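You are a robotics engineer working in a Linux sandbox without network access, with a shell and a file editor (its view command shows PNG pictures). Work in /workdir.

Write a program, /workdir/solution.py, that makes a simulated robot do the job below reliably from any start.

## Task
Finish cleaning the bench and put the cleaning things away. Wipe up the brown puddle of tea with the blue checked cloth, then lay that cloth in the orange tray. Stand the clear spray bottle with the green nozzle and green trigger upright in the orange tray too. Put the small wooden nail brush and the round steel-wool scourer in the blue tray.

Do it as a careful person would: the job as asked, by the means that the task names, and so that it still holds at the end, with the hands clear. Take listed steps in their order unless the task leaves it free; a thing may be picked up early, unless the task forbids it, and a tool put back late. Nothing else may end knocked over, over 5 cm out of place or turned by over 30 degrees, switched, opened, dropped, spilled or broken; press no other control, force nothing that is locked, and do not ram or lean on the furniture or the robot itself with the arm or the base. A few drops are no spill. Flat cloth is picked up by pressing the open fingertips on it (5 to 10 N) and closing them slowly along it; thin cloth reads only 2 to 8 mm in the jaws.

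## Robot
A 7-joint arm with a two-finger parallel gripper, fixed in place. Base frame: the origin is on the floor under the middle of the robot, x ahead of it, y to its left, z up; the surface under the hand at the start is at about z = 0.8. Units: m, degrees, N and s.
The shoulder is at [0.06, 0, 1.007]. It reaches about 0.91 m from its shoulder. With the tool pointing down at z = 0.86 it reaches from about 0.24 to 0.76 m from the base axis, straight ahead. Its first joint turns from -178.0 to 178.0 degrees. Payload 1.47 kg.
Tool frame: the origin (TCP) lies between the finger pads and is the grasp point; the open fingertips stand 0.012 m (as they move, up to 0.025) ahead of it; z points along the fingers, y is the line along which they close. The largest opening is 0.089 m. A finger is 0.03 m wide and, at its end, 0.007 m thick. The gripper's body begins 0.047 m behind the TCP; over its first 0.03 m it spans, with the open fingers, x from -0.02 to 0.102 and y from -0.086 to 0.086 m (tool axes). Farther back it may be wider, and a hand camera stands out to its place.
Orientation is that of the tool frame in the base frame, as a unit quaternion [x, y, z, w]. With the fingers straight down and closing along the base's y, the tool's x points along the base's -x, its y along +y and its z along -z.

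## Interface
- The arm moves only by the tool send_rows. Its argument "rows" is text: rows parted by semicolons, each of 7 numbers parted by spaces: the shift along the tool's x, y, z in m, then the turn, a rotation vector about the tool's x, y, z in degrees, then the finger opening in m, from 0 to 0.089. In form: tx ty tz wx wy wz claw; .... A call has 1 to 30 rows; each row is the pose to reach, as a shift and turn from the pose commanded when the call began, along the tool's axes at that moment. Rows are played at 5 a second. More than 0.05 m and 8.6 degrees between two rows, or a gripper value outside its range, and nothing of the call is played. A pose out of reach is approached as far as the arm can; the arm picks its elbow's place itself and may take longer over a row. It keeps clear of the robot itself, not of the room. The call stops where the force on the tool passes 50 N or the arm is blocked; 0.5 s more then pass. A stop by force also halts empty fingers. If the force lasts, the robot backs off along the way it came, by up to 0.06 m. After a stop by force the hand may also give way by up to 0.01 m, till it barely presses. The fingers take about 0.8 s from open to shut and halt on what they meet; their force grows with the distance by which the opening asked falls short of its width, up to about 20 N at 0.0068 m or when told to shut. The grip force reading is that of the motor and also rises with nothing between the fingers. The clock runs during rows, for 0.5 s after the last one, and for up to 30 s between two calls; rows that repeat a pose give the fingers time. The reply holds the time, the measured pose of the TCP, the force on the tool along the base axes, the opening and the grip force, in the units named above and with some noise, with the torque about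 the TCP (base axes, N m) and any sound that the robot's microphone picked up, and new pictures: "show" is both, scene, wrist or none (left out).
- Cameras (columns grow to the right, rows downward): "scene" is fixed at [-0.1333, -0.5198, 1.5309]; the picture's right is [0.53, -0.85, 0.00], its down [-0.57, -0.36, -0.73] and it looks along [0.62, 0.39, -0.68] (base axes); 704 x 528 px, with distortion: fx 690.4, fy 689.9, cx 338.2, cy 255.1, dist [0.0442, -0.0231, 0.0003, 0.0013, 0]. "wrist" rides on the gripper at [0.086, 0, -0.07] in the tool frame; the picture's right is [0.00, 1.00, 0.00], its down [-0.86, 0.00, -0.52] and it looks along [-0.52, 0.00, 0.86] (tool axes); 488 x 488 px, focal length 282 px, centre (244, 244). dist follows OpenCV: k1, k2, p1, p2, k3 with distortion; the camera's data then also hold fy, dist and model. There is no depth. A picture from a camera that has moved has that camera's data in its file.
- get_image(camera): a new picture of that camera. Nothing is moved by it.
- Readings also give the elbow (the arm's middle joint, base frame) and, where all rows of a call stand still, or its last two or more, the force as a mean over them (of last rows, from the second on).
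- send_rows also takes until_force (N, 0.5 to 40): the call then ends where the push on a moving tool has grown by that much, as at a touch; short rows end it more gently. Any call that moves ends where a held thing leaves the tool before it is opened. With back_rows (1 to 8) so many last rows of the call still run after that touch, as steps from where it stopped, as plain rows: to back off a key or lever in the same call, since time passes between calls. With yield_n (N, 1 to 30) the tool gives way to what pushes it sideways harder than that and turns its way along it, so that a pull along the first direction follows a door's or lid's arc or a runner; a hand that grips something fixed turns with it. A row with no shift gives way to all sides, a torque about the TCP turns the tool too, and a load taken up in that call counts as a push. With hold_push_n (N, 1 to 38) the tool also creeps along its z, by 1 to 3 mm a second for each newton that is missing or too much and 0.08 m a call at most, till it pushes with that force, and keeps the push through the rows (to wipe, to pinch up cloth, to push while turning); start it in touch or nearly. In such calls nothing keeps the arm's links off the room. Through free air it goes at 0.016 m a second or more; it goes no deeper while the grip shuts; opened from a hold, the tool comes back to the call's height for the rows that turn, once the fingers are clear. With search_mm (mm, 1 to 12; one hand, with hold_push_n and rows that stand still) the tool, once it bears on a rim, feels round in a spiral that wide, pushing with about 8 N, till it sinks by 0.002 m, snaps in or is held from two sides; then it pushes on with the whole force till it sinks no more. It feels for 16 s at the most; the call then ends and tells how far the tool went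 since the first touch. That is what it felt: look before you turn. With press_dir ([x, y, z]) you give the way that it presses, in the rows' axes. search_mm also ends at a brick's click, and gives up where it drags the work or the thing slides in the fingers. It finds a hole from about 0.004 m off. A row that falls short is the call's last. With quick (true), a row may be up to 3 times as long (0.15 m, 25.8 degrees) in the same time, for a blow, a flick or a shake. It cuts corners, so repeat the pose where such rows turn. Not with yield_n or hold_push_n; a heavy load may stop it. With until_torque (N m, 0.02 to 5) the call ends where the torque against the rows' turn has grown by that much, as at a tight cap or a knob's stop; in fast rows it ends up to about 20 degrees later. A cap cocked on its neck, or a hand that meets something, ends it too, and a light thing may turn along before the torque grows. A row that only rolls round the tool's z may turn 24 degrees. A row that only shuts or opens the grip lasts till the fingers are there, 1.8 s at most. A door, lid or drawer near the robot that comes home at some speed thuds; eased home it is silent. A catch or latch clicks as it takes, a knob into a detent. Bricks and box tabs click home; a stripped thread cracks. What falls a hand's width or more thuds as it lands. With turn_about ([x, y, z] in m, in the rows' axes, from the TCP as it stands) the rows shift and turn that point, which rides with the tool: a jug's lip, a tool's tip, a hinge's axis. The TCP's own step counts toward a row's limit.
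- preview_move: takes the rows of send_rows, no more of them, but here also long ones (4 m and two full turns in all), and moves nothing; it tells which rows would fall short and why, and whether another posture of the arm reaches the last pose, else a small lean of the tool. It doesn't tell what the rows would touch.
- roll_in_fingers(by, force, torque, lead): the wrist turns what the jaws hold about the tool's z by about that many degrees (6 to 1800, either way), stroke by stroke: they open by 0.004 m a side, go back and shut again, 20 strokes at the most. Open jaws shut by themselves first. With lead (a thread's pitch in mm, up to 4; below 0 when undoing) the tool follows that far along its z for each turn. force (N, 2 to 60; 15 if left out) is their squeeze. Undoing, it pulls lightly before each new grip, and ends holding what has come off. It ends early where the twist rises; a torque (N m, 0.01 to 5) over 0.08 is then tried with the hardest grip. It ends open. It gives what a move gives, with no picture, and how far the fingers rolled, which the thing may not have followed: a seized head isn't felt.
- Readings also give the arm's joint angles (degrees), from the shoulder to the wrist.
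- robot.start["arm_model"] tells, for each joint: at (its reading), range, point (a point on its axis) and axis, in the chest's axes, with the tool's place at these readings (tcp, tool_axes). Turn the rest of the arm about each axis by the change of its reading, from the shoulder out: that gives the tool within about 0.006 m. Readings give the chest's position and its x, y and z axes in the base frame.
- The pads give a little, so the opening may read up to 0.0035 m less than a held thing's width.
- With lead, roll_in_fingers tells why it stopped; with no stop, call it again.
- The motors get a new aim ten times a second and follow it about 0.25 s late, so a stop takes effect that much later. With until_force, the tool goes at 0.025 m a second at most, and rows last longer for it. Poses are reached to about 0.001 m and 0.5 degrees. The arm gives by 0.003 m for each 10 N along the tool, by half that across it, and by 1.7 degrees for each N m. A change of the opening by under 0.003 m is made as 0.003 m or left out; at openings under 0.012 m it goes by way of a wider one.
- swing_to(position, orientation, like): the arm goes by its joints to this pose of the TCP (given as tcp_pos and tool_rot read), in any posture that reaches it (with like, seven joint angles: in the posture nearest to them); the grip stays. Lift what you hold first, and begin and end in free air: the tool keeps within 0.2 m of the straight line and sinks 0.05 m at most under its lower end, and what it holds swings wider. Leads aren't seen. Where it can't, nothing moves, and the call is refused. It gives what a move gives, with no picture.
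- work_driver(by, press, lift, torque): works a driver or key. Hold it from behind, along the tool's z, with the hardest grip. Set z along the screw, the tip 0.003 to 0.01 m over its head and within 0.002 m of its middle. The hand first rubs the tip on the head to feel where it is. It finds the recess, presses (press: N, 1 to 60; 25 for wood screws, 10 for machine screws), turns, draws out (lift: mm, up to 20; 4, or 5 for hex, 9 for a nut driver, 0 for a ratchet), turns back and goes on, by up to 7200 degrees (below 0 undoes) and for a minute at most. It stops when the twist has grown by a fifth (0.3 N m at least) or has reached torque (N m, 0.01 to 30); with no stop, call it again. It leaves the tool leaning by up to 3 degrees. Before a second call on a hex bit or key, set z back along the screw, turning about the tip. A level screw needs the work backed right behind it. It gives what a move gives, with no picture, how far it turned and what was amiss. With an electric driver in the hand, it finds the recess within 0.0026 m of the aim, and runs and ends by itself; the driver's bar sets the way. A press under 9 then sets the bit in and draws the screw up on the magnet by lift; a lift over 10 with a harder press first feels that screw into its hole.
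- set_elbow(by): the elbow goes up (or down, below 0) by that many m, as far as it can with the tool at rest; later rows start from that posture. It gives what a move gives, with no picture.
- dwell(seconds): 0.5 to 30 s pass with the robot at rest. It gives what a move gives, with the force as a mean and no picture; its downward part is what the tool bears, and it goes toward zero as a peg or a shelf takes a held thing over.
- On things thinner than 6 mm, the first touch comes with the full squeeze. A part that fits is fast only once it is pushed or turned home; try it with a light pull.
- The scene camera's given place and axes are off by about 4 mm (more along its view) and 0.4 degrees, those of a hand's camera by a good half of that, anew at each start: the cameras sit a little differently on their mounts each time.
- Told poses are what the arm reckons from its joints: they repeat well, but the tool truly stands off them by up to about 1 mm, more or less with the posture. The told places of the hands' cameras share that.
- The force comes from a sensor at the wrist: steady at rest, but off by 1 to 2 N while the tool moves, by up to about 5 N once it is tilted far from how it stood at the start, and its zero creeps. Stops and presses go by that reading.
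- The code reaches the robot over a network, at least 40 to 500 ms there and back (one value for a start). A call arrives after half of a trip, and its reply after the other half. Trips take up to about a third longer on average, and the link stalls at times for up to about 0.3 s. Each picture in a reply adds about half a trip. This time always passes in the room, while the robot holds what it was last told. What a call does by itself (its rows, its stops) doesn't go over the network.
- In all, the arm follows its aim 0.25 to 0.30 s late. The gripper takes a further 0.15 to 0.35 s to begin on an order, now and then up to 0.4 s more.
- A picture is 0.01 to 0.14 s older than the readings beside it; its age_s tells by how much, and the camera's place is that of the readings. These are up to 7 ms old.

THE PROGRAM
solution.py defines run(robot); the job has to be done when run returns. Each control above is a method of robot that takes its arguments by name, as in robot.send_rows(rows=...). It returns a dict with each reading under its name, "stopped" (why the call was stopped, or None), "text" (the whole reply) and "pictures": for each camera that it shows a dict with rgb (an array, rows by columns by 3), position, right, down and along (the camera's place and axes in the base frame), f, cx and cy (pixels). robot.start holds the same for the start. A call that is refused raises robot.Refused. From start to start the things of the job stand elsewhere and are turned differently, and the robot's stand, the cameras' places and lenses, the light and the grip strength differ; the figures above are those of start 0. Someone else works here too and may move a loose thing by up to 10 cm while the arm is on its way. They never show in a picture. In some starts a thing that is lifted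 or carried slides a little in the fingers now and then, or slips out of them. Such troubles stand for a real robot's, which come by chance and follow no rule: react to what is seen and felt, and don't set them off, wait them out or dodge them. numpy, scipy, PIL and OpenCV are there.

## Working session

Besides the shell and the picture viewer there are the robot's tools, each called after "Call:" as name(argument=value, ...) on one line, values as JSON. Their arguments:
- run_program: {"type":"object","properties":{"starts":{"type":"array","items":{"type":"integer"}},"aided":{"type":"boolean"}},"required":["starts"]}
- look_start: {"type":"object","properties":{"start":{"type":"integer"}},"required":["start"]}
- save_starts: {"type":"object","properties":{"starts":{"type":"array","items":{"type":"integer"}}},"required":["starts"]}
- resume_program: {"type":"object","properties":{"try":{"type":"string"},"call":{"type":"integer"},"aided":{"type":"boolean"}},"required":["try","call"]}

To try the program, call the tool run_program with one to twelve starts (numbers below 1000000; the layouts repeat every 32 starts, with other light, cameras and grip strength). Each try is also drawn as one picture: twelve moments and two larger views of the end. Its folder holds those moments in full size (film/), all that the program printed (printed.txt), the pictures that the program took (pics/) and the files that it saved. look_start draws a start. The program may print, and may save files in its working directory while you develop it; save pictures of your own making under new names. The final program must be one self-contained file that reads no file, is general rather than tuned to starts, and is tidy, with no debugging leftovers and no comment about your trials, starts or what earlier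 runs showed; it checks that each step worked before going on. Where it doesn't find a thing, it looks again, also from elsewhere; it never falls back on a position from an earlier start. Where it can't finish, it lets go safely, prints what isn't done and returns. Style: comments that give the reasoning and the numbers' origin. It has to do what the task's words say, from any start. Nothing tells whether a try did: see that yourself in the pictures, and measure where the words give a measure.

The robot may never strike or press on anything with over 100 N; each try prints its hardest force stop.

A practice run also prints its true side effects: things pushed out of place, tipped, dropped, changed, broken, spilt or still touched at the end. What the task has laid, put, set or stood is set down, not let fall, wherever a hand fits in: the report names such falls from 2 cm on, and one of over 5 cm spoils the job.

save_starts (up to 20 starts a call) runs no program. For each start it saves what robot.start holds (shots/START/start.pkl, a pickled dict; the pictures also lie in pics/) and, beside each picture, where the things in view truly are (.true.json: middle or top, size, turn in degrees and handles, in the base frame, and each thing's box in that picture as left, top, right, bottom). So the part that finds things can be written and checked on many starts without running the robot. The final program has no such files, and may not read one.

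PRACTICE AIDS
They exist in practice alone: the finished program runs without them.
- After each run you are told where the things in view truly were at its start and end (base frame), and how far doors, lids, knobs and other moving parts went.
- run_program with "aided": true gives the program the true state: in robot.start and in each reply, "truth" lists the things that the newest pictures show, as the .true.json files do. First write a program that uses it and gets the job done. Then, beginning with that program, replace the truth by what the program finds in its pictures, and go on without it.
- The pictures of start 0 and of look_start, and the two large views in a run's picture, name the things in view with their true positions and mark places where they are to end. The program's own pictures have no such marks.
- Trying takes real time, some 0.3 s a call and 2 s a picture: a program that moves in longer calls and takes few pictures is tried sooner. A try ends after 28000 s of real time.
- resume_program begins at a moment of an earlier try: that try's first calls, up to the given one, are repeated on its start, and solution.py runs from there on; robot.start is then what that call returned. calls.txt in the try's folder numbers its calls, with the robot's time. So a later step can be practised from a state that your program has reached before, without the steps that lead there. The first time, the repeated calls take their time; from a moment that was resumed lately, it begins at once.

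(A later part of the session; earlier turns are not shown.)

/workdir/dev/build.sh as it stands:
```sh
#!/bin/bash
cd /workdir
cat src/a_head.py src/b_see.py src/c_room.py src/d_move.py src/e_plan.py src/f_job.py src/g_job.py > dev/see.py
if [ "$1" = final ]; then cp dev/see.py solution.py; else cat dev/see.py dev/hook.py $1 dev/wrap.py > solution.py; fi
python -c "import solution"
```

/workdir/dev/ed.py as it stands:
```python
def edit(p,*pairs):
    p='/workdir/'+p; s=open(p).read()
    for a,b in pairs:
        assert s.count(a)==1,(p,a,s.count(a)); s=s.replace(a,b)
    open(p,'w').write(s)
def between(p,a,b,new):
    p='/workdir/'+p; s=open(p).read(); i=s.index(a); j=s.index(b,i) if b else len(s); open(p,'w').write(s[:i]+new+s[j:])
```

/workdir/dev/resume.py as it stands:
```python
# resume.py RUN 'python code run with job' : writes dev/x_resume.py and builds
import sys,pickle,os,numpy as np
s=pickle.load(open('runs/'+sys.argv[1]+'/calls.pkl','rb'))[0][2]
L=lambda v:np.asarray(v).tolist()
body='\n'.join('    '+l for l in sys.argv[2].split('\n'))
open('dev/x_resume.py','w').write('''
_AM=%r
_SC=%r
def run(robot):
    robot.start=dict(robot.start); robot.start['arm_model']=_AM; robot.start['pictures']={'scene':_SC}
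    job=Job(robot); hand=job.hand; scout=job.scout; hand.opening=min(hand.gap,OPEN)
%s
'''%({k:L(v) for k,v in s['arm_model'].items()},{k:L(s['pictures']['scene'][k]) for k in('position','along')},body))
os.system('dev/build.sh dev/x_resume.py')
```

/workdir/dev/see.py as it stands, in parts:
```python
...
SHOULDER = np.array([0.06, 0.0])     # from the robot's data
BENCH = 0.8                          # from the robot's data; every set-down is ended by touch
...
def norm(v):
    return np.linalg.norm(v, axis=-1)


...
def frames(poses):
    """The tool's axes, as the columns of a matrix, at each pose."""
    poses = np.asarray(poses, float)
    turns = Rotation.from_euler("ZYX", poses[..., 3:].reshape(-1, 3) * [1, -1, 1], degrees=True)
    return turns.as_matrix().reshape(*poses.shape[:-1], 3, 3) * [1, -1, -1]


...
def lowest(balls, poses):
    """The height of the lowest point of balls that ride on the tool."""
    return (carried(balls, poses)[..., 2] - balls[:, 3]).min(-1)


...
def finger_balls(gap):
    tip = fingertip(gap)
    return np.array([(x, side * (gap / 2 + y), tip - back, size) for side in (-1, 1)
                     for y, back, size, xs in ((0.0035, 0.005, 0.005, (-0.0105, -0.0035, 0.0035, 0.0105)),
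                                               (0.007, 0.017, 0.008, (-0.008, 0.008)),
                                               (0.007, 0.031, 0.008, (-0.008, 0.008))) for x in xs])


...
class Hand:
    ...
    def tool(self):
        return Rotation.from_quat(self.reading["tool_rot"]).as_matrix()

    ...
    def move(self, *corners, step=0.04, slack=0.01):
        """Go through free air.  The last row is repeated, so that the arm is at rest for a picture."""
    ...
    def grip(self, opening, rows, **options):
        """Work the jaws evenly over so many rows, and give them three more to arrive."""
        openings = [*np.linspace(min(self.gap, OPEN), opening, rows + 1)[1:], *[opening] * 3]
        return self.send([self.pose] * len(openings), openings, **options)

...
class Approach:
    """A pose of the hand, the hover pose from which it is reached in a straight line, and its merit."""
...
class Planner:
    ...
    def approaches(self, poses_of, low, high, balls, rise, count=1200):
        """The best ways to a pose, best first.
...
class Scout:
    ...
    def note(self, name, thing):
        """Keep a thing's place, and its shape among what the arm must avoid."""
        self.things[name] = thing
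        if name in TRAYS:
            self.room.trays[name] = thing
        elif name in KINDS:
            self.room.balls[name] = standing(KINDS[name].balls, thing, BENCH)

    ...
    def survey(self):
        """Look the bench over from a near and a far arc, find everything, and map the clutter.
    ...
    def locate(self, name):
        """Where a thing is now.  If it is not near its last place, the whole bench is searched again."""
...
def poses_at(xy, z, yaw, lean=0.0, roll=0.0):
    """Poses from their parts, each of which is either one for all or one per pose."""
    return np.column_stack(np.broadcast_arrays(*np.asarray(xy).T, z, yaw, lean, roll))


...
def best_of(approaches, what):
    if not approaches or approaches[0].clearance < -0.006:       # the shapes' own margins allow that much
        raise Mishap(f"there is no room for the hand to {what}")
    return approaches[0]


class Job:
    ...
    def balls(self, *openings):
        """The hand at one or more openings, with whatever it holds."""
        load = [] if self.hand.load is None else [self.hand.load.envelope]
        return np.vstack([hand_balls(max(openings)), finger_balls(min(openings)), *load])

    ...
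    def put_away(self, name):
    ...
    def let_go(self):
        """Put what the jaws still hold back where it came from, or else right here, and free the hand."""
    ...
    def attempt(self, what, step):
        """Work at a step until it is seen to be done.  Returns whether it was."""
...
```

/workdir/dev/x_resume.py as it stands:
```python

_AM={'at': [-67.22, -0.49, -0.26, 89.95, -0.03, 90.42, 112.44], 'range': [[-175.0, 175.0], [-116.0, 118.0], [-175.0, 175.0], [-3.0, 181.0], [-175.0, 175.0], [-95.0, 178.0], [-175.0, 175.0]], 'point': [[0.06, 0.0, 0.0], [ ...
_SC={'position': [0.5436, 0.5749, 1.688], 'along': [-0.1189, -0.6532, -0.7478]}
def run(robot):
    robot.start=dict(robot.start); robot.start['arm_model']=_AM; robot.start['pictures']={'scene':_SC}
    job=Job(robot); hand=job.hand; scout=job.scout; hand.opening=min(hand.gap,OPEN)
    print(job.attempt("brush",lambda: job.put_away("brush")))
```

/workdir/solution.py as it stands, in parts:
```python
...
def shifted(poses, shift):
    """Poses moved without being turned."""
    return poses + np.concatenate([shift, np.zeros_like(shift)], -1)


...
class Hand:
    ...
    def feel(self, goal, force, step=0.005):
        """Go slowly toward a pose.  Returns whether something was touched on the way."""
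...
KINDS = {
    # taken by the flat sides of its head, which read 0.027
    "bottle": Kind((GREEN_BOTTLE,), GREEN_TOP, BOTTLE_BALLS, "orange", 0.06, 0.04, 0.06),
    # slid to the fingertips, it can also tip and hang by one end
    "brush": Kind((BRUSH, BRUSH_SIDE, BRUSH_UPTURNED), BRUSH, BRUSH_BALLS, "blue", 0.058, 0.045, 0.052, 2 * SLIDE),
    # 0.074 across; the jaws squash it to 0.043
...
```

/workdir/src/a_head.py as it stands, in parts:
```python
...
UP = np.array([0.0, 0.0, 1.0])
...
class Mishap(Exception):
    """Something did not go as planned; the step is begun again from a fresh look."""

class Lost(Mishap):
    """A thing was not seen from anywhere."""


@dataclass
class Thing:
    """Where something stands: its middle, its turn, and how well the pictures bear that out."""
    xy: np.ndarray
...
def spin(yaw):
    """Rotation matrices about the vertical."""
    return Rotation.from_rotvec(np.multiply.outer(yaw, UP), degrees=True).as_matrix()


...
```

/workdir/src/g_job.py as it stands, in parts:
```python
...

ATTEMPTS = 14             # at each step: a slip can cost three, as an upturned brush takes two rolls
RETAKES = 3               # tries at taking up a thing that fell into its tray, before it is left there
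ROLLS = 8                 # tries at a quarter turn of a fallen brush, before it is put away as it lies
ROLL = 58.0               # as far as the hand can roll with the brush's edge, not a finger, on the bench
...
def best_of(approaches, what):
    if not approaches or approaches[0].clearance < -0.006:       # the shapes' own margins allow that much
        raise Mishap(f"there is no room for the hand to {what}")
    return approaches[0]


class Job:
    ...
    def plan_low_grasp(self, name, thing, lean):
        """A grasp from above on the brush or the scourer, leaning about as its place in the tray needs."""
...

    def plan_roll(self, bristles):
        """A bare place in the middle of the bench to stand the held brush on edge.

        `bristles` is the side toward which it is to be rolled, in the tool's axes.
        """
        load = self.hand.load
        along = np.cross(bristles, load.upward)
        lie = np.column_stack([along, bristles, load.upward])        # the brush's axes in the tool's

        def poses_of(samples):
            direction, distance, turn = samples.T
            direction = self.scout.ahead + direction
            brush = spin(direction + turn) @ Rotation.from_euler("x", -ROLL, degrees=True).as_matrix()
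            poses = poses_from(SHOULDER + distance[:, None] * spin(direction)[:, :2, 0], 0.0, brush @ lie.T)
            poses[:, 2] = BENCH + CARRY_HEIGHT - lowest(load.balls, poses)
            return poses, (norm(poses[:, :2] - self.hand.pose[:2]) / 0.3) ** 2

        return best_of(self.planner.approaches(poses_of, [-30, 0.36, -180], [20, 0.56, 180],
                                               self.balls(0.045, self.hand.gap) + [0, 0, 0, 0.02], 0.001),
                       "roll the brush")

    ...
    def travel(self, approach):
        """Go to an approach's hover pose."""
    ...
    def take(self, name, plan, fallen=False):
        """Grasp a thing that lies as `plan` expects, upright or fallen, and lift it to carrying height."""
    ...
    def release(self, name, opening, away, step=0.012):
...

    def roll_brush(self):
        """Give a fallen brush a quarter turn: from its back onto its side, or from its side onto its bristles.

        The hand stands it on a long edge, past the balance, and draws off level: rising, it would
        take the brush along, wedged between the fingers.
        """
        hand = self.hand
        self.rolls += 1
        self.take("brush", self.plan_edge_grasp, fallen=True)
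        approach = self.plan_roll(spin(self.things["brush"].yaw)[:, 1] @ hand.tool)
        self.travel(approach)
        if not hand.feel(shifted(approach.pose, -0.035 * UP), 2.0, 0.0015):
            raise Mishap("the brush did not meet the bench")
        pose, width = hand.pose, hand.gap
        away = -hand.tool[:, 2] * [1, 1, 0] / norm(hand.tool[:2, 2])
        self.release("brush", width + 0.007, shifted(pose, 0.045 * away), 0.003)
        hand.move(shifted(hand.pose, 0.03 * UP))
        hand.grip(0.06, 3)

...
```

View /workdir/runs/033_start226/film.png

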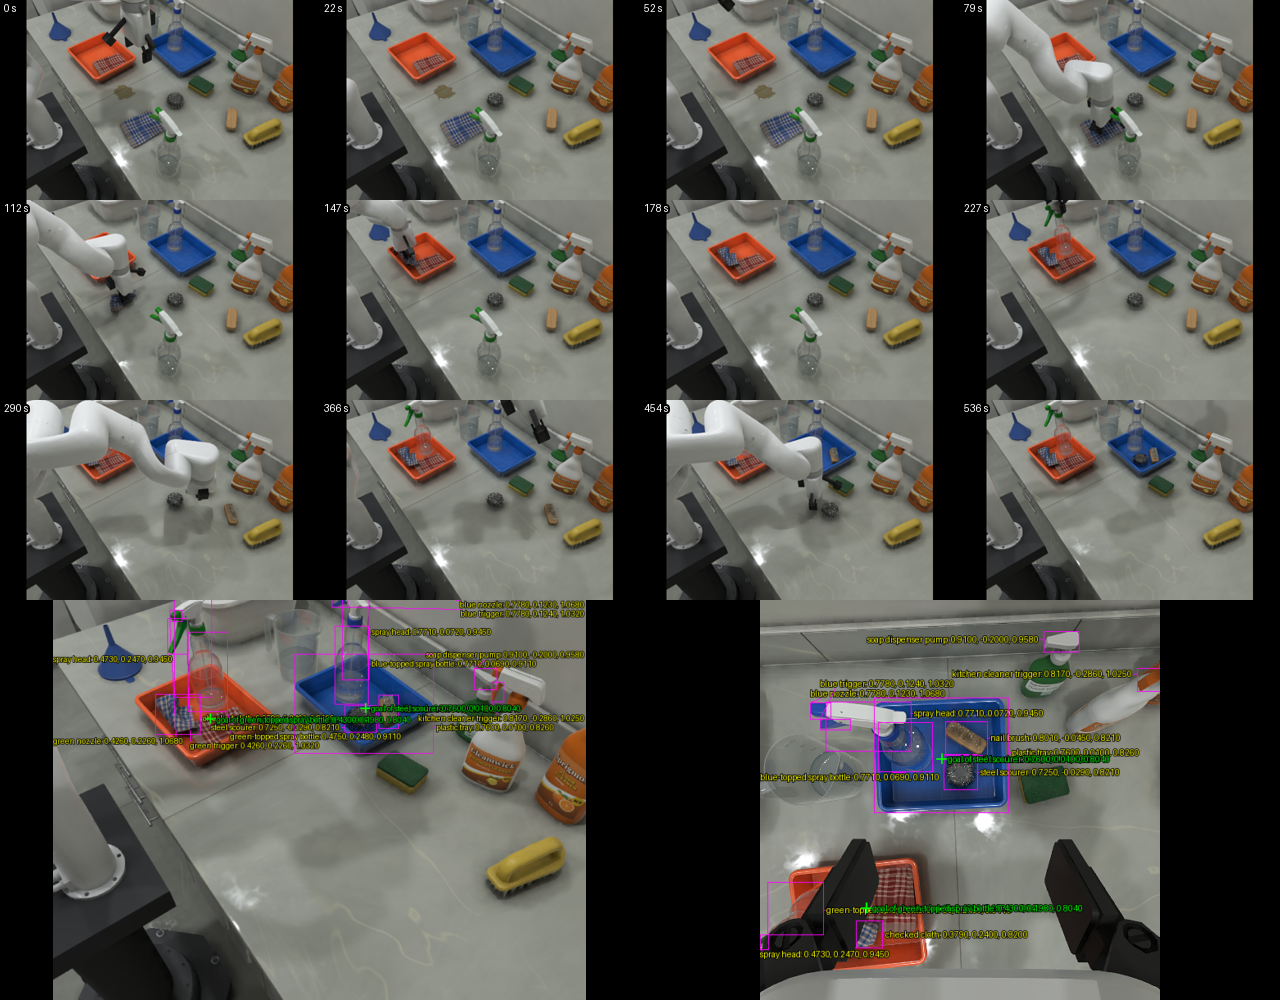

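```bash
cd /workdir; cp solution.py dev/final_032.py; python - <<'EOF'
import sys
sys.path.insert(0, 'dev')
from ed import edit, between
edit('src/a_head.py',
 ('''class Lost(Mishap):
    """A thing was not seen from anywhere."""
''','''class Lost(Mishap):
    """A thing was not seen from anywhere."""


class NoRoom(Mishap):
    """The hand has no pose for something that is both in reach and clear of the room."""
'''))
edit('src/g_job.py',
 ('''        raise Mishap(f"there is no room for the hand to {what}")''','''        raise NoRoom(f"there is no room for the hand to {what}")'''),
 ('''    def plan_roll(self, bristles):
        """A bare place in the middle of the bench to stand the held brush on edge.

        `bristles` is the side toward which it is to be rolled, in the tool's axes.
        """
        load = self.hand.load
''','''    def plan_roll(self, roll):
        """A bare place in the middle of the bench for the brush just taken, rolled toward its bristles."""
        load, bristles = self.hand.load, spin(self.things["brush"].yaw)[:, 1] @ self.hand.tool
'''),
 ('''Rotation.from_euler("x", -ROLL, degrees=True)''','''Rotation.from_euler("x", -roll, degrees=True)'''),
 ('''    def roll_brush(self):
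''','''    def rest_brush(self, roll):
        """Carry the brush to the middle of the bench, roll it by so many degrees and lower it till it touches."""
        approach = self.plan_roll(roll)
        self.travel(approach)
        if not self.hand.feel(shifted(approach.pose, -0.035 * UP), 2.0, 0.0015):
            raise Mishap("the brush did not meet the bench")

    def fetch_brush(self):
        """Bring a fallen brush in, as it lies: far out or in a corner, only a leaning hand can take it."""
        self.take("brush", lambda thing: self.plan_low_grasp("brush", thing, 0.0), fallen=True)
        self.rest_brush(0.0)
        self.release("brush", KINDS["brush"].release, shifted(self.hand.pose, 0.05 * UP))

    def roll_brush(self):
'''),
 ('''        self.take("brush", self.plan_edge_grasp, fallen=True)
        approach = self.plan_roll(spin(self.things["brush"].yaw)[:, 1] @ hand.tool)
        self.travel(approach)
        if not hand.feel(shifted(approach.pose, -0.035 * UP), 2.0, 0.0015):
            raise Mishap("the brush did not meet the bench")
''','''        try:
            self.take("brush", self.plan_edge_grasp, fallen=True)
        except NoRoom:
            self.fetch_brush()
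            return
        self.rest_brush(ROLL)
'''),
 ('''ATTEMPTS = 14             # at each step: a slip can cost three, as an upturned brush takes two rolls''',
  '''ATTEMPTS = 16             # at each step: a slip can cost four, as an upturned brush takes a fetch and two rolls'''),
 ('''ROLLS = 8                 # tries at a quarter turn of a fallen brush, before it is put away as it lies''',
  '''ROLLS = 10                # tries at a quarter turn of a fallen brush, before it is put away as it lies'''))
s=open('dev/resume.py').read()
s=s.replace("s=pickle.load(open('runs/'+sys.argv[1]+'/calls.pkl','rb'))[0][2]","f='runs/'+sys.argv[1]+'/calls.pkl'\ns=pickle.load(open(f,'rb'))[0][2] if os.path.exists(f) else pickle.load(open('shots/'+sys.argv[1].split('start')[1]+'/start.pkl','rb'))")
open('dev/resume.py','w').write(s)
EOF
cat dev/hook.py; ls shots | tr '\n' ' '
```

```text
def _hook(spy):
    import functools
    def show(v):
        if isinstance(v,Thing): return 'Thing(%.3f %.3f y%.0f s%.2f)%s'%(*v.xy,v.yaw,v.score,' FALLEN'*v.fallen)
        if isinstance(v,Approach): return 'App(%s hov%s cost %.2f clear %.3f)'%(v.pose,v.hover[:3],v.cost,v.clearance)
        if isinstance(v,list) and v and isinstance(v[0],Approach): return show(v[0])
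        if isinstance(v,list) and v and isinstance(v[0],np.ndarray): return str([(len(p),p.mean(0)) for p in v])
        if isinstance(v,tuple): return 'n%d z %s clear %.3f'%(len(v[0]),' '.join('%.0f'%(1000*z-800) for z in v[0][::max(1,len(v[0])//8),2]),v[1])
        return str(v)[:80]
    def trace(cls,name,pre=False):
        if not hasattr(cls,name): return
        f=getattr(cls,name)
        @functools.wraps(f)
        def g(self,*a,**k):
            tag=name+' '+' '.join(x for x in a if isinstance(x,str))
            if pre: spy.note('==',tag)
            t=_tm.process_time()
            try: r=f(self,*a,**k)
            except Mishap as e:
                if pre and name in('clean_up','stand_bottle','put_away'): spy.note('!! MISHAP',tag,e)
                raise
            if not pre: spy.note('  >',tag,show(r),'%.1fs'%(_tm.process_time()-t))
            return r
        setattr(cls,name,g)
    for n in ('find','find_tea','is_in_place'): trace(Scout,n)
    for n in ('home_in','lower'): trace(Job,n)
    for n in ('approaches','route'): trace(Planner,n)
    trace(View,'share')
    trace(Scout,'survey',True)
    for n in ('clean_up','stand_bottle','put_away','let_go','take','set_down','wipe','pinch_cloth','lay_cloth','roll_brush','raise_bottle'): trace(Job,n,True)
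0 1 10 11 12 13 14 15 16 17 18 19 2 20 21 22 23 24 25 26 27 28 29 3 30 31 32 33 34 35 36 37 38 39 4 5 6 7 8 9 
```

Call:
save_starts(starts=[226])

```text
shots/226: start.pkl, pics/000_scene.true.json, pics/000_wrist.true.json
```

```bash
cd /workdir; python dev/resume.py 033_start226 'print(job.attempt("brush",lambda: job.put_away("brush")))'; tail -c 0 solution.py; grep -c fetch_brush solution.py
```

```text
2
```

Call:
resume_program(try="033_start226", call=157, aided=false)

```text
start 226: the program ran to its end; ended at 437 s after 72 calls; force stops 0; side effects: none; picture: runs/035_start226/film.png
truly, at the start (base frame, m): checked cloth middle [0.367, -0.229, 0.803], its own corners [[0.434, -0.291, 0.805], [0.437, -0.287, 0.806], [0.419, -0.289, 0.809], [0.418, -0.284, 0.808]], 26% lying open; tray top [0.43, 0.198, 0.804], turned -86.0 degrees; green-topped spray bottle middle [0.35, -0.41, 0.907], turned -90.0 degrees; nail brush middle [0.661, -0.409, 0.817], turned -143.0 degrees; tray top [0.76, 0.01, 0.804], turned -90.0 degrees; steel scourer middle [0.549, -0.206, 0.817], turned 152.0 degrees; green nozzle middle [0.35, -0.356, 1.064], turned to 0.0 degrees (shut 0.0, open 90.0); green trigger middle [0.35, -0.355, 1.028], turned to -0.0 degrees (shut 0.0, open 30.0); spray head middle [0.35, -0.408, 0.941], turned -90.0 degrees; sponge middle [0.69, -0.21, 0.816]; checked cloth middle [0.444, 0.145, 0.807], its own corners [[0.514, 0.087, 0.809], [0.517, 0.091, 0.81], [0.499, 0.088, 0.813], [0.498, 0.093, 0.813]], 26% lying open; spray head middle [0.771, 0.072, 0.945], turned -97.0 degrees; kitchen cleaner trigger middle [0.817, -0.286, 1.025], turned to -0.0 degrees (shut 0.0, open 20.0); plastic tray middle [0.43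, 0.198, 0.826], turned -86.0 degrees; blue nozzle middle [0.778, 0.123, 1.068], turned to 0.0 degrees (shut 0.0, open 90.0); blue trigger middle [0.778, 0.124, 1.032], turned to -0.0 degrees (shut 0.0, open 30.0)
truly, at the end (base frame, m): checked cloth middle [0.38, 0.241, 0.82], its own corners [[0.39, 0.163, 0.814], [0.394, 0.165, 0.814], [0.389, 0.166, 0.832], [0.387, 0.17, 0.833]], 12% lying open; tray top [0.43, 0.198, 0.804], turned -86.0 degrees; green-topped spray bottle middle [0.474, 0.248, 0.911], turned 24.0 degrees; nail brush middle [0.797, -0.034, 0.821], turned 57.0 degrees; tray top [0.76, 0.01, 0.804], turned -90.0 degrees; steel scourer middle [0.549, -0.206, 0.817], turned 152.0 degrees; spray head middle [0.771, 0.072, 0.945], turned -97.0 degrees; blue nozzle middle [0.778, 0.123, 1.068], turned to 0.0 degrees (shut 0.0, open 90.0); blue trigger middle [0.778, 0.124, 1.032], turned to -0.0 degrees (shut 0.0, open 30.0); kitchen cleaner trigger middle [0.817, -0.286, 1.025], turned to -0.0 degrees (shut 0.0, open 20.0); blue-topped spray bottle middle [0.771, 0.069, 0.911], turned -97.0 degrees; spray head middle [0.472, 0.247, 0.945], turned 24.0 degrees; green nozzle middle [0.425, 0.227, 1.068], turned to 0.0 degrees (shut 0.0, open 90.0); green trigger middle [0.424, 0.227, 1.032], turned to -0.0 degrees (shut 0.0, open 30.0); soap dispenser pump middle [0.91, -0.2, 0.958], slid to -0.0 (shut 0.0, open 0.013); plastic tray middle [0.76, 0.01, 0.826], turned -90.0 degrees
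truly, parts that move: green nozzle turns from 0 (shut) to 90 (open) degrees: 0 at the start, 0 to 0 on the way, 0 at the end; green trigger turns from 0 (shut) to 30 (open) degrees: -0 at the start, -0 to -0 on the way, -0 at the end; kitchen cleaner trigger turns from 0 (shut) to 20 (open) degrees: -0 at the start, -0 to -0 on the way, -0 at the end; blue nozzle turns from 0 (shut) to 90 (open) degrees: 0 at the start, 0 to 0 on the way, 0 at the end; blue trigger turns from 0 (shut) to 30 (open) degrees: -0 at the start, -0 to -0 on the way, -0 at the end; right double base unit door turns from 0 (shut) to 108 (open) degrees: 0 at the start, 0 to 0 on the way, 0 at the end; left double base unit door turns from 0 (shut) to 108 (open) degrees: 0 at the start, 0 to 0 on the way, 0 at the end; second drawer slides from 0 (shut) to 475 (open) mm: 0 at the start, 0 to 0 on the way, 0 at the end
True
```

```bash
cd /workdir; grep -E "==|find brush|MISHAP|approaches|STOP" runs/035_start226/log.txt | cut -c1-190; sed -n '150,160p' runs/035_start226/calls.txt
```

```text
== put_away brush
== survey 
  > find brush Thing(0.627 -0.351 y79 s1.00) 0.6s
  > find brush Thing(0.629 -0.351 y80 s1.00) 1.3s
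  > find brush Thing(0.630 -0.352 y80 s1.00) 0.1s
  > approaches  App([ 0.723 -0.027  0.834 13.962  4.513  1.434] hov[ 0.722 -0.027  0.915] cost 0.17 clear 0.021) 5.4s
  > approaches  App([ 0.789 -0.041  0.834 56.06  17.966 -2.562] hov[ 0.782 -0.049  0.935] cost 1.31 clear 0.015) 6.5s
== take brush
  > find brush Thing(0.630 -0.352 y80 s1.00) 0.1s
  > approaches  App([  0.63   -0.349   0.831 -99.995  16.889   0.292] hov[ 0.633 -0.329  0.911] cost 0.34 clear 0.022) 1.5s
  > approaches  App([ 0.795 -0.036  0.837 57.765 18.549 -1.839] hov[ 0.776 -0.06   0.938] cost 0.85 clear 0.017) 6.4s
== set_down brush
65 send_rows 16 {'until_force': 2.0} t 422.1 p [0.7947, -0.0365, 0.837] F [0.2, 0.0, 0.6] gap 0.0355 q [-5, 57, -4, 56, 23, 60, -75] STOP stopped in row 13: the force on the tool changed by 
== put_away brush
  > find brush Thing(0.798 -0.035 y57 s1.00) 0.1s
150 292.7 s send_rows
151 294.5 s send_rows
152 294.5 s preview_move
153 300.8 s send_rows
154 302.8 s send_rows
155 303.9 s swing_to
156 304.9 s send_rows
157 304.9 s get_image
158 306.6 s swing_to
159 307.6 s send_rows
160 307.7 s get_image
```

```bash
cd /workdir; sed -i "s/'roll_brush','raise_bottle'/'roll_brush','fetch_brush'/" dev/hook.py; cat > /tmp/setup.txt <<'EOF'
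scout.survey()
def retry(f):
    for _ in range(4):
        try: return f()
        except Mishap as e: print("setup:",e); job.let_go()
def fetch():
    job.take("brush", lambda t: job.plan_low_grasp("brush", t, 0.0), scout.locate("brush").fallen); job.rest_brush(0.0)
    job.release("brush", 0.052, shifted(hand.pose, 0.05*UP))
def roll():
    f=scout.locate("brush").fallen
    job.take("brush", job.plan_edge_grasp, f)
    if f: job.things["brush"].yaw += 180
    job.rest_brush(ROLL)
    pose, width = hand.pose, hand.gap
    away = -hand.tool[:, 2] * [1, 1, 0] / norm(hand.tool[:2, 2])
    job.release("brush", width + 0.007, shifted(pose, 0.045 * away), 0.003)
    hand.move(shifted(hand.pose, 0.03 * UP)); hand.grip(0.06, 3)
def far():
    job.take("brush", lambda t: job.plan_low_grasp("brush", t, 25.0), True)
    p=hand.pose; p[:2]=(0.655,-0.385); p[3]=-105
    job.travel(Approach(p,p,0,0.02)); hand.feel(shifted(p,-0.04*UP),2.0,0.003)
    job.release("brush", 0.052, shifted(hand.pose, -0.05*hand.tool[:,2]))
for f in (fetch,roll,roll,far): retry(f)
_spy.note("==== SET UP")
print(job.attempt("brush",lambda: job.put_away("brush")))
EOF
python dev/resume.py 033_start226 "$(cat /tmp/setup.txt)"
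```

```text
(no output)
```

Call:
resume_program(try="033_start226", call=157, aided=false)

```text
start 226: the program ran to its end; ended at 872 s after 295 calls; force stops 0; side effects: none; picture: runs/036_start226/film.png
truly, at the start (base frame, m): checked cloth middle [0.367, -0.229, 0.803], its own corners [[0.434, -0.291, 0.805], [0.437, -0.287, 0.806], [0.419, -0.289, 0.809], [0.418, -0.284, 0.808]], 26% lying open; tray top [0.43, 0.198, 0.804], turned -86.0 degrees; green-topped spray bottle middle [0.35, -0.41, 0.907], turned -90.0 degrees; nail brush middle [0.661, -0.409, 0.817], turned -143.0 degrees; tray top [0.76, 0.01, 0.804], turned -90.0 degrees; steel scourer middle [0.549, -0.206, 0.817], turned 152.0 degrees; green nozzle middle [0.35, -0.356, 1.064], turned to 0.0 degrees (shut 0.0, open 90.0); green trigger middle [0.35, -0.355, 1.028], turned to -0.0 degrees (shut 0.0, open 30.0); spray head middle [0.35, -0.408, 0.941], turned -90.0 degrees; sponge middle [0.69, -0.21, 0.816]; checked cloth middle [0.444, 0.145, 0.807], its own corners [[0.514, 0.087, 0.809], [0.517, 0.091, 0.81], [0.499, 0.088, 0.813], [0.498, 0.093, 0.813]], 26% lying open; spray head middle [0.771, 0.072, 0.945], turned -97.0 degrees; kitchen cleaner trigger middle [0.817, -0.286, 1.025], turned to -0.0 degrees (shut 0.0, open 20.0); plastic tray middle [0.43, 0.198, 0.826], turned -86.0 degrees; blue nozzle middle [0.778, 0.123, 1.068], turned to 0.0 degrees (shut 0.0, open 90.0); blue trigger middle [0.778, 0.124, 1.032], turned to -0.0 degrees (shut 0.0, open 30.0)
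truly, at the end (base frame, m): checked cloth middle [0.38, 0.241, 0.82], its own corners [[0.39, 0.163, 0.814], [0.394, 0.165, 0.814], [0.389, 0.166, 0.832], [0.387, 0.17, 0.833]], 12% lying open; tray top [0.43, 0.198, 0.804], turned -86.0 degrees; green-topped spray bottle middle [0.474, 0.248, 0.911], turned 24.0 degrees; nail brush middle [0.796, -0.042, 0.821], turned -124.0 degrees; tray top [0.76, 0.01, 0.804], turned -90.0 degrees; steel scourer middle [0.549, -0.206, 0.817], turned 152.0 degrees; spray head middle [0.771, 0.072, 0.945], turned -97.0 degrees; blue nozzle middle [0.778, 0.123, 1.068], turned to 0.0 degrees (shut 0.0, open 90.0); blue trigger middle [0.778, 0.124, 1.032], turned to -0.0 degrees (shut 0.0, open 30.0); kitchen cleaner trigger middle [0.817, -0.286, 1.025], turned to -0.0 degrees (shut 0.0, open 20.0); blue-topped spray bottle middle [0.771, 0.069, 0.911], turned -97.0 degrees; spray head middle [0.472, 0.247, 0.945], turned 24.0 degrees; green nozzle middle [0.425, 0.227, 1.068], turned to 0.0 degrees (shut 0.0, open 90.0); soap dispenser pump middle [0.91, -0.2, 0.958], slid to -0.0 (shut 0.0, open 0.013); green trigger middle [0.424, 0.227, 1.032], turned to -0.0 degrees (shut 0.0, open 30.0); plastic tray middle [0.76, 0.01, 0.826], turned -90.0 degrees
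truly, parts that move: green nozzle turns from 0 (shut) to 90 (open) degrees: 0 at the start, 0 to 0 on the way, 0 at the end; green trigger turns from 0 (shut) to 30 (open) degrees: -0 at the start, -0 to -0 on the way, -0 at the end; kitchen cleaner trigger turns from 0 (shut) to 20 (open) degrees: -0 at the start, -0 to -0 on the way, -0 at the end; blue nozzle turns from 0 (shut) to 90 (open) degrees: 0 at the start, 0 to 0 on the way, 0 at the end; blue trigger turns from 0 (shut) to 30 (open) degrees: -0 at the start, -0 to -0 on the way, -0 at the end; soap dispenser pump slides from 0 (shut) to 13 (open) mm: -0 at the start, -0 to -0 on the way, -0 at the end; right double base unit door turns from 0 (shut) to 108 (open) degrees: 0 at the start, 0 to 0 on the way, 0 at the end; left double base unit door turns from 0 (shut) to 108 (open) degrees: 0 at the start, 0 to 0 on the way, 0 at the end
setup: the brush is no longer where it was
setup: there is no clear way for the arm
setup: there is no clear way for the arm
setup: there is no clear way for the arm
setup: there is no clear way for the arm
True
```

```bash
cd /workdir; d=$(ls -d runs/*_start226 | tail -1); echo $d; grep -E "==|find brush|MISHAP|approaches|STOP" $d/log.txt | cut -c1-170
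```

```text
runs/036_start226
== survey 
  > find brush Thing(0.627 -0.351 y80 s1.00) 0.5s
  > find brush Thing(0.629 -0.351 y80 s1.00) 1.1s
  > find brush Thing(0.630 -0.352 y80 s1.00) 0.0s
== take brush
  > find brush Thing(0.630 -0.352 y80 s1.00) 0.0s
  > approaches  App([   0.632   -0.343    0.831 -100.132   12.679    0.28 ] hov[ 0.632 -0.342  0.911] cost 0.69 clear 0.020) 1.4s
  > approaches  App([   0.434   -0.221    0.856 -115.974   12.762    0.403] hov[ 0.434 -0.221  0.857] cost 0.65 clear 0.029) 2.1s
56 send_rows 25 {'until_force': 2.0} t 384.1 p [0.4349, -0.2207, 0.8307] F [0.0, -0.4, 0.8] gap 0.0355 q [-17, 6, -9, 135, -19, 40, 105] STOP stopped in row 21: the force
  > find brush Thing(0.431 -0.231 y64 s1.00) 0.0s
== take brush
  > find brush Thing(0.431 -0.231 y64 s1.00) 0.0s
  > approaches  App([   0.43    -0.231    0.848 -116.129   -0.012    0.   ] hov[ 0.43  -0.231  0.918] cost 0.32 clear 0.049) 0.5s
== let_go 
  > find brush Thing(0.446 -0.305 y65 s1.00) 0.0s
  > find brush Thing(0.446 -0.305 y64 s1.00) 0.0s
== take brush
  > find brush Thing(0.446 -0.305 y64 s1.00) 0.0s
  > approaches  App([   0.446   -0.305    0.848 -115.563   -0.002    0.   ] hov[ 0.446 -0.305  0.918] cost 0.27 clear 0.060) 0.5s
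  > approaches  App([ 0.416 -0.21   0.863 11.289 -0.26  57.951] hov[ 0.417 -0.211  0.864] cost 0.13 clear 0.036) 2.0s
96 send_rows 24 {'until_force': 2.0} t 454.1 p [0.4166, -0.2103, 0.8377] F [0.6, -0.1, 0.8] gap 0.036 q [-36, 40, -14, 93, 33, 103, -72] STOP stopped in row 20: the force
  > find brush Thing(0.414 -0.190 y13 s0.88) FALLEN 0.1s
== take brush
  > find brush Thing(0.414 -0.189 y12 s0.86) FALLEN 0.0s
  > approaches  App([ 0.414 -0.189  0.848 11.94  -0.003  0.   ] hov[ 0.414 -0.189  0.918] cost 0.07 clear 0.060) 0.5s
  > find brush Thing(0.417 -0.189 y11 s0.99) FALLEN 0.0s
  > approaches  App([ 0.417 -0.189  0.848 10.682  0.015  0.   ] hov[ 0.417 -0.189  0.918] cost 0.07 clear 0.060) 0.5s
  > approaches  App([  0.407  -0.189   0.864 148.03    0.215  58.233] hov[ 0.407 -0.188  0.865] cost 0.00 clear 0.054) 2.1s
121 send_rows 25 {'until_force': 2.0} t 509.4 p [0.4071, -0.1889, 0.8417] F [-0.4, -0.8, 1.2] gap 0.0348 q [10, 20, -14, 126, -46, 76, -123] STOP stopped in row 18: the f
== take brush
  > find brush Thing(0.404 -0.201 y-36 s0.93) FALLEN 0.0s
  > approaches  App([  0.403  -0.2     0.831 -35.847  10.271  -0.528] hov[ 0.395 -0.193  0.911] cost 0.38 clear 0.060) 1.4s
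  > find brush Thing(0.403 -0.201 y-32 s0.99) FALLEN 0.0s
  > approaches  App([  0.402  -0.2     0.83  -32.041  10.09   -0.266] hov[ 0.39  -0.193  0.91 ] cost 0.38 clear 0.060) 1.3s
== let_go 
143 send_rows 11 {'until_force': 2.0} t 561.0 p [0.3986, -0.1985, 0.8307] F [-0.2, -0.2, 0.8] gap 0.036 q [-18, -6, -13, 152, -5, 24, 5] STOP stopped in row 7: the force 
== take brush
  > find brush Thing(0.399 -0.200 y-34 s0.98) FALLEN 0.0s
  > approaches  App([  0.398  -0.199   0.831 -33.803  10.139  -0.397] hov[ 0.392 -0.195  0.911] cost 0.38 clear 0.060) 1.4s
  > find brush Thing(0.399 -0.200 y-33 s0.99) FALLEN 0.0s
  > approaches  App([  0.398  -0.199   0.83  -33.161  10.109  -0.279] hov[ 0.394 -0.197  0.91 ] cost 0.39 clear 0.060) 1.4s
== let_go 
161 send_rows 12 {'until_force': 2.0} t 598.0 p [0.3963, -0.1983, 0.8315] F [-0.1, -0.1, 1.4] gap 0.036 q [-18, -7, -12, 153, -6, 24, 7] STOP stopped in row 7: the force 
== take brush
  > find brush Thing(0.398 -0.200 y-37 s0.95) FALLEN 0.0s
  > approaches  App([  0.396  -0.199   0.831 -36.564  10.254  -0.504] hov[ 0.389 -0.193  0.911] cost 0.38 clear 0.060) 1.4s
  > find brush Thing(0.397 -0.201 y-33 s0.99) FALLEN 0.0s
  > approaches  App([  0.396  -0.2     0.83  -33.435  10.119  -0.343] hov[ 0.39  -0.195  0.91 ] cost 0.39 clear 0.060) 1.4s
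== let_go 
179 send_rows 12 {'until_force': 2.0} t 635.1 p [0.394, -0.1987, 0.8307] F [-0.1, -0.3, 1.2] gap 0.036 q [-19, -7, -12, 153, -6, 23, 7] STOP stopped in row 7: the force o
== take brush
  > find brush Thing(0.394 -0.200 y-36 s0.96) FALLEN 0.1s
  > approaches  App([  0.393  -0.199   0.831 -36.139  10.19   -0.479] hov[ 0.39  -0.197  0.911] cost 0.38 clear 0.060) 1.5s
  > find brush Thing(0.396 -0.200 y-35 s0.99) FALLEN 0.0s
  > approaches  App([  0.394  -0.199   0.831 -35.464  10.202  -0.458] hov[ 0.388 -0.194  0.911] cost 0.38 clear 0.060) 1.5s
== let_go 
197 send_rows 12 {'until_force': 2.0} t 672.5 p [0.3917, -0.1975, 0.8296] F [-0.7, 0.1, 2.2] gap 0.036 q [-20, -7, -11, 154, -7, 23, 11] STOP stopped in row 8: the force 
==== SET UP
== put_away brush
  > find brush Thing(0.392 -0.199 y-41 s0.95) FALLEN 0.1s
== roll_brush 
== take brush
  > find brush Thing(0.392 -0.199 y-39 s0.95) FALLEN 0.1s
  > approaches  App([  0.392  -0.199   0.848 -39.018  -0.003   0.   ] hov[ 0.392 -0.199  0.918] cost 0.00 clear 0.060) 0.5s
  > find brush Thing(0.393 -0.200 y-37 s1.00) FALLEN 0.0s
  > approaches  App([  0.393  -0.2     0.848 -36.706  -0.003   0.   ] hov[ 0.393 -0.2    0.918] cost 0.00 clear 0.060) 0.5s
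  > approaches  App([   0.395   -0.197    0.862 -161.777    0.09   -58.   ] hov[ 0.395 -0.199  0.863] cost 0.00 clear 0.060) 2.3s
219 send_rows 24 {'until_force': 2.0} t 716.3 p [0.3948, -0.1979, 0.8402] F [0.4, -0.3, 0.8] gap 0.0281 q [-33, 38, -15, 96, 28, 104, 104] STOP stopped in row 17: the for
== put_away brush
  > find brush Thing(0.395 -0.185 y-160 s0.79) FALLEN 0.1s
== roll_brush 
== take brush
  > find brush Thing(0.393 -0.185 y-161 s0.87) FALLEN 0.1s
  > approaches  App([ 0.393 -0.185  0.848 19.372  0.004  0.   ] hov[ 0.393 -0.185  0.918] cost 0.11 clear 0.060) 0.5s
  > find brush Thing(0.397 -0.184 y-163 s1.00) FALLEN 0.0s
  > approaches  App([ 0.397 -0.184  0.848 17.436  0.018  0.   ] hov[ 0.397 -0.184  0.918] cost 0.10 clear 0.060) 0.5s
  > approaches  App([  0.396  -0.184   0.863 150.761  -0.306  58.065] hov[ 0.397 -0.183  0.864] cost 0.00 clear 0.060) 2.2s
244 send_rows 24 {'until_force': 2.0} t 774.4 p [0.3963, -0.1837, 0.8378] F [-0.4, -0.8, 0.8] gap 0.034 q [38, 23, -41, 131, -40, 67, -127] STOP stopped in row 20: the fo
== put_away brush
  > find brush Thing(0.394 -0.198 y-31 s0.92) 0.1s
  > approaches  App([ 0.726 -0.03   0.834 17.007  1.819  1.328] hov[ 0.725 -0.03   0.915] cost 0.17 clear 0.020) 5.0s
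  > approaches  App([ 0.791 -0.043  0.834 59.016 17.971 -2.896] hov[ 0.777 -0.059  0.935] cost 1.23 clear 0.014) 5.8s
== take brush
  > find brush Thing(0.393 -0.199 y-28 s1.00) 0.1s
  > approaches  App([  0.392  -0.198   0.83  -28.427   9.654  -0.12 ] hov[ 0.38  -0.191  0.91 ] cost 0.12 clear 0.060) 1.5s
  > approaches  App([ 0.794 -0.044  0.837 57.137 13.157 -4.377] hov[ 0.775 -0.059  0.938] cost 1.13 clear 0.015) 6.0s
== set_down brush
276 send_rows 16 {'until_force': 2.0} t 857.6 p [0.7931, -0.0452, 0.8414] F [0.1, -0.2, 0.7] gap 0.0355 q [4, 57, -20, 56, 31, 61, -76] STOP stopped in row 11: the force 
== put_away brush
  > find brush Thing(0.798 -0.044 y56 s1.00) 0.1s
```

```bash
cd /workdir; sed -n '276,286p' runs/036_start226/calls.txt | tr '\n' ';'; cat > /tmp/setup.txt <<'EOF'
hand.move(shifted(hand.pose,0.1*UP))
scout.survey()
def plan(thing):
    def poses_of(s):
        yaw=thing.yaw+180*np.round(s[:,0])
        poses=poses_at(thing.xy,0.0,yaw,0.0,-20.0)
        poses[:, 2] = BENCH + 0.005 - lowest(finger_balls(0.04), poses)
        way = frames(poses)[..., 2]
        poses[:, :2] -= way[:, :2] * ((BENCH + 0.021 - poses[:, 2]) / way[:, 2])[:, None]
        return poses, 0*yaw
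    return best_of(job.planner.approaches(poses_of,[0],[1],job.balls(0.058,0.04),0.08,30),"x")
def far():
    job.take("brush", plan, True)
    p=hand.pose
    def poses_of(s):
        xy=SHOULDER+s[:,1:2]*spin(s[:,2])[:,:2,0]
        return poses_at(xy,p[2],s[:,0],p[4],p[5]), (0.76-s[:,1])*60
    a=job.planner.approaches(poses_of,[-200,0.66,-40],[160,0.76,-25],job.balls(0.052,hand.gap),0.001)[0]
    job.travel(a); hand.feel(shifted(a.pose,-0.04*UP),2.0,0.003)
    job.release("brush", 0.052, shifted(hand.pose, -0.05*hand.tool[:,2]))
for _ in range(3):
    try: far(); break
    except Mishap as e: print("setup:",e); job.let_go()
_spy.note("==== SET UP")
print(job.attempt("brush",lambda: job.put_away("brush")))
EOF
python dev/resume.py 033_start226 "$(cat /tmp/setup.txt)"
```

```text
276 502.9 s send_rows;277 505.3 s send_rows;278 509.4 s send_rows;279 511.9 s send_rows;280 515.7 s send_rows;281 516.7 s send_rows;282 519.3 s send_rows;283 519.4 s preview_move;284 525.6 s send_rows;285 531.8 s send_rows;286 532.6 s send_rows;
```

Call:
resume_program(try="036_start226", call=282, aided=false)

```text
start 226: the program ran to its end; ended at 924 s after 203 calls; force stops 0; side effects: none; picture: runs/037_start226/film.png
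truly, at the start (base frame, m): checked cloth middle [0.367, -0.229, 0.803], its own corners [[0.434, -0.291, 0.805], [0.437, -0.287, 0.806], [0.419, -0.289, 0.809], [0.418, -0.284, 0.808]], 26% lying open; tray top [0.43, 0.198, 0.804], turned -86.0 degrees; green-topped spray bottle middle [0.35, -0.41, 0.907], turned -90.0 degrees; nail brush middle [0.661, -0.409, 0.817], turned -143.0 degrees; tray top [0.76, 0.01, 0.804], turned -90.0 degrees; steel scourer middle [0.549, -0.206, 0.817], turned 152.0 degrees; green nozzle middle [0.35, -0.356, 1.064], turned to 0.0 degrees (shut 0.0, open 90.0); green trigger middle [0.35, -0.355, 1.028], turned to -0.0 degrees (shut 0.0, open 30.0); spray head middle [0.35, -0.408, 0.941], turned -90.0 degrees; sponge middle [0.69, -0.21, 0.816]; checked cloth middle [0.444, 0.145, 0.807], its own corners [[0.514, 0.087, 0.809], [0.517, 0.091, 0.81], [0.499, 0.088, 0.813], [0.498, 0.093, 0.813]], 26% lying open; spray head middle [0.771, 0.072, 0.945], turned -97.0 degrees; kitchen cleaner trigger middle [0.817, -0.286, 1.025], turned to -0.0 degrees (shut 0.0, open 20.0); plastic tray middle [0.43, 0.198, 0.826], turned -86.0 degrees; blue nozzle middle [0.778, 0.123, 1.068], turned to 0.0 degrees (shut 0.0, open 90.0); blue trigger middle [0.778, 0.124, 1.032], turned to -0.0 degrees (shut 0.0, open 30.0)
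truly, at the end (base frame, m): checked cloth middle [0.38, 0.241, 0.82], its own corners [[0.39, 0.163, 0.814], [0.394, 0.165, 0.814], [0.389, 0.166, 0.832], [0.387, 0.17, 0.833]], 12% lying open; tray top [0.43, 0.198, 0.804], turned -86.0 degrees; green-topped spray bottle middle [0.474, 0.248, 0.911], turned 24.0 degrees; nail brush middle [0.786, -0.046, 0.821], turned 45.0 degrees; tray top [0.76, 0.01, 0.804], turned -90.0 degrees; steel scourer middle [0.549, -0.206, 0.817], turned 152.0 degrees; spray head middle [0.771, 0.072, 0.945], turned -97.0 degrees; blue nozzle middle [0.778, 0.123, 1.068], turned to 0.0 degrees (shut 0.0, open 90.0); blue trigger middle [0.778, 0.124, 1.032], turned to -0.0 degrees (shut 0.0, open 30.0); kitchen cleaner trigger middle [0.817, -0.286, 1.025], turned to -0.0 degrees (shut 0.0, open 20.0); blue-topped spray bottle middle [0.771, 0.069, 0.911], turned -97.0 degrees; spray head middle [0.472, 0.247, 0.945], turned 24.0 degrees; green nozzle middle [0.425, 0.227, 1.068], turned to 0.0 degrees (shut 0.0, open 90.0); soap dispenser pump middle [0.91, -0.2, 0.958], slid to -0.0 (shut 0.0, open 0.013); green trigger middle [0.424, 0.227, 1.032], turned to -0.0 degrees (shut 0.0, open 30.0); plastic tray middle [0.76, 0.01, 0.826], turned -90.0 degrees
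truly, parts that move: green nozzle turns from 0 (shut) to 90 (open) degrees: 0 at the start, 0 to 0 on the way, 0 at the end; green trigger turns from 0 (shut) to 30 (open) degrees: -0 at the start, -0 to -0 on the way, -0 at the end; kitchen cleaner trigger turns from 0 (shut) to 20 (open) degrees: -0 at the start, -0 to -0 on the way, -0 at the end; blue nozzle turns from 0 (shut) to 90 (open) degrees: 0 at the start, 0 to 0 on the way, 0 at the end; blue trigger turns from 0 (shut) to 30 (open) degrees: -0 at the start, -0 to -0 on the way, -0 at the end; soap dispenser pump slides from 0 (shut) to 13 (open) mm: -0 at the start, -0 to -0 on the way, -0 at the end; right double base unit door turns from 0 (shut) to 108 (open) degrees: 0 at the start, 0 to 0 on the way, 0 at the end; left double base unit door turns from 0 (shut) to 108 (open) degrees: 0 at the start, 0 to 0 on the way, 0 at the end
setup: stopped in row 12: the held thing left the tool; the commanded pose is now the measured one
setup: the brush does not stay put
True
```

```bash
cd /workdir; d=$(ls -d runs/*_start226 | tail -1); echo $d; grep -E "==|find brush|MISHAP|approaches|STOP" $d/log.txt | cut -c1-150
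```

```text
runs/037_start226
== survey 
  > find brush Thing(0.401 -0.199 y-32 s0.99) FALLEN 0.6s
  > find brush Thing(0.403 -0.199 y-32 s0.95) FALLEN 1.2s
== take brush
  > find brush Thing(0.402 -0.199 y-35 s0.97) FALLEN 0.1s
  > approaches  App([  0.399  -0.204   0.836 144.703   0.    -20.   ] hov[ 0.395 -0.21   0.916] cost 0.00 clear 0.060) 0.1s
  > find brush Thing(0.398 -0.196 y-37 s0.96) FALLEN 0.0s
  > approaches  App([  0.395  -0.2     0.836 143.015   0.    -20.   ] hov[ 0.39  -0.206  0.916] cost 0.00 clear 0.060) 0.1s
  > approaches  App([  0.721  -0.368   0.858  85.757   0.029 -20.146] hov[ 0.721 -0.368  0.859] cost 0.77 clear 0.011) 1.8s
56 send_rows 20  t 600.2 p [0.544, -0.3449, 0.8625] F [-0.1, -0.5, 0.0] gap 0.0043 q [83, -47, -113, 108, -41, 42, -113] STOP stopped in row 12: the h
== let_go 
== take brush
  > find brush Thing(0.527 -0.315 y-59 s0.91) 0.1s
== let_go 
== take brush
  > find brush Thing(0.527 -0.313 y-63 s0.90) FALLEN 0.1s
  > approaches  App([  0.531  -0.311   0.836 -63.369   0.    -20.   ] hov[ 0.532 -0.311  0.916] cost 0.02 clear 0.038) 0.1s
  > find brush Thing(0.527 -0.314 y-62 s0.99) FALLEN 0.0s
  > approaches  App([  0.531  -0.311   0.836 -62.402   0.    -20.   ] hov[ 0.532 -0.311  0.916] cost 0.02 clear 0.038) 0.1s
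  > approaches  App([  0.722  -0.368   0.859  85.831   0.1   -20.142] hov[ 0.721 -0.368  0.86 ] cost 0.79 clear 0.011) 1.9s
81 send_rows 14 {'until_force': 2.0} t 652.5 p [0.7214, -0.3679, 0.8381] F [0.2, -0.6, 0.5] gap 0.036 q [-50, 60, 34, 62, -26, 48, -107] STOP stopped 
==== SET UP
== put_away brush
  > find brush Thing(0.728 -0.369 y87 s1.00) FALLEN 0.1s
== roll_brush 
== take brush
  > find brush Thing(0.730 -0.373 y86 s0.97) FALLEN 0.1s
  > approaches  App([  0.73   -0.36    0.851 -93.72   30.      0.   ] hov[ 0.731 -0.357  0.921] cost 138.26 clear -1.000) 0.5s
== fetch_brush 
== take brush
  > find brush Thing(0.729 -0.371 y86 s0.98) FALLEN 0.1s
  > approaches  App([  0.724  -0.372   0.836  85.682   1.117 -18.643] hov[ 0.703 -0.371  0.916] cost 6.24 clear 0.006) 1.4s
  > find brush Thing(0.731 -0.367 y88 s0.91) FALLEN 0.0s
  > approaches  App([  0.727  -0.37    0.835  87.825  -1.505 -18.035] hov[ 0.701 -0.367  0.915] cost 5.95 clear 0.006) 1.3s
  > approaches  App([  0.439  -0.217   0.861  97.094  -1.574 -18.006] hov[ 0.438 -0.217  0.862] cost 1.21 clear 0.026) 2.1s
109 send_rows 25 {'until_force': 2.0} t 714.5 p [0.439, -0.2158, 0.8362] F [0.3, -0.8, 0.7] gap 0.0367 q [-46, 0, 16, 147, 29, 21, -154] STOP stopped 
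== put_away brush
  > find brush Thing(0.445 -0.216 y-80 s1.00) FALLEN 0.0s
== roll_brush 
== take brush
  > find brush Thing(0.445 -0.217 y-84 s1.00) FALLEN 0.1s
  > approaches  App([  0.445  -0.216   0.848 -84.015  -0.096   0.   ] hov[ 0.445 -0.216  0.918] cost 0.19 clear 0.029) 0.6s
  > find brush Thing(0.446 -0.215 y-83 s1.00) FALLEN 0.0s
  > approaches  App([  0.446  -0.215   0.848 -83.053   0.101   0.   ] hov[ 0.446 -0.215  0.918] cost 0.19 clear 0.028) 0.5s
  > approaches  App([   0.418   -0.205    0.863 -154.043    0.136  -58.043] hov[ 0.418 -0.205  0.864] cost 0.02 clear 0.045) 2.2s
134 send_rows 25 {'until_force': 2.0} t 768.0 p [0.4179, -0.2047, 0.8401] F [0.3, -0.3, 1.2] gap 0.0281 q [-28, 44, -18, 85, 27, 110, 101] STOP stoppe
== put_away brush
  > find brush Thing(0.411 -0.192 y-152 s0.89) FALLEN 0.1s
== roll_brush 
== take brush
  > find brush Thing(0.411 -0.192 y-152 s0.93) FALLEN 0.1s
  > approaches  App([ 0.411 -0.192  0.848 27.642  0.018  0.   ] hov[ 0.411 -0.192  0.918] cost 0.14 clear 0.060) 0.5s
  > find brush Thing(0.414 -0.190 y-155 s1.00) FALLEN 0.0s
  > approaches  App([ 0.414 -0.19   0.848 25.297 -0.002  0.   ] hov[ 0.414 -0.19   0.918] cost 0.13 clear 0.060) 0.6s
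  > approaches  App([  0.406  -0.188   0.862 148.807  -0.397  57.845] hov[ 0.406 -0.188  0.863] cost 0.00 clear 0.054) 2.3s
159 send_rows 24 {'until_force': 2.0} t 825.4 p [0.4057, -0.1883, 0.8406] F [-0.3, -0.1, 0.9] gap 0.034 q [39, 26, -44, 128, -36, 67, -130] STOP stopp
== put_away brush
  > find brush Thing(0.401 -0.206 y-36 s0.94) 0.1s
  > approaches  App([ 0.723 -0.029  0.834 14.792  3.693  0.973] hov[ 0.723 -0.029  0.915] cost 0.17 clear 0.021) 5.1s
  > approaches  App([ 0.783 -0.047  0.834 49.45  14.152 -1.049] hov[ 0.771 -0.059  0.935] cost 1.24 clear 0.020) 6.0s
== take brush
  > find brush Thing(0.399 -0.206 y-34 s1.00) 0.1s
  > approaches  App([  0.398  -0.205   0.83  -33.689   9.436  -0.135] hov[ 0.397 -0.204  0.91 ] cost 0.04 clear 0.060) 1.5s
  > approaches  App([ 0.786 -0.045  0.837 48.258 12.68  -3.505] hov[ 0.779 -0.049  0.938] cost 1.17 clear 0.019) 5.7s
== set_down brush
191 send_rows 16 {'until_force': 2.0} t 909.4 p [0.784, -0.0461, 0.8632] F [0.2, 0.2, 0.5] gap 0.0343 q [4, 52, -18, 61, 26, 60, -66] STOP stopped in 
== put_away brush
  > find brush Thing(0.788 -0.048 y45 s1.00) 0.1s
```

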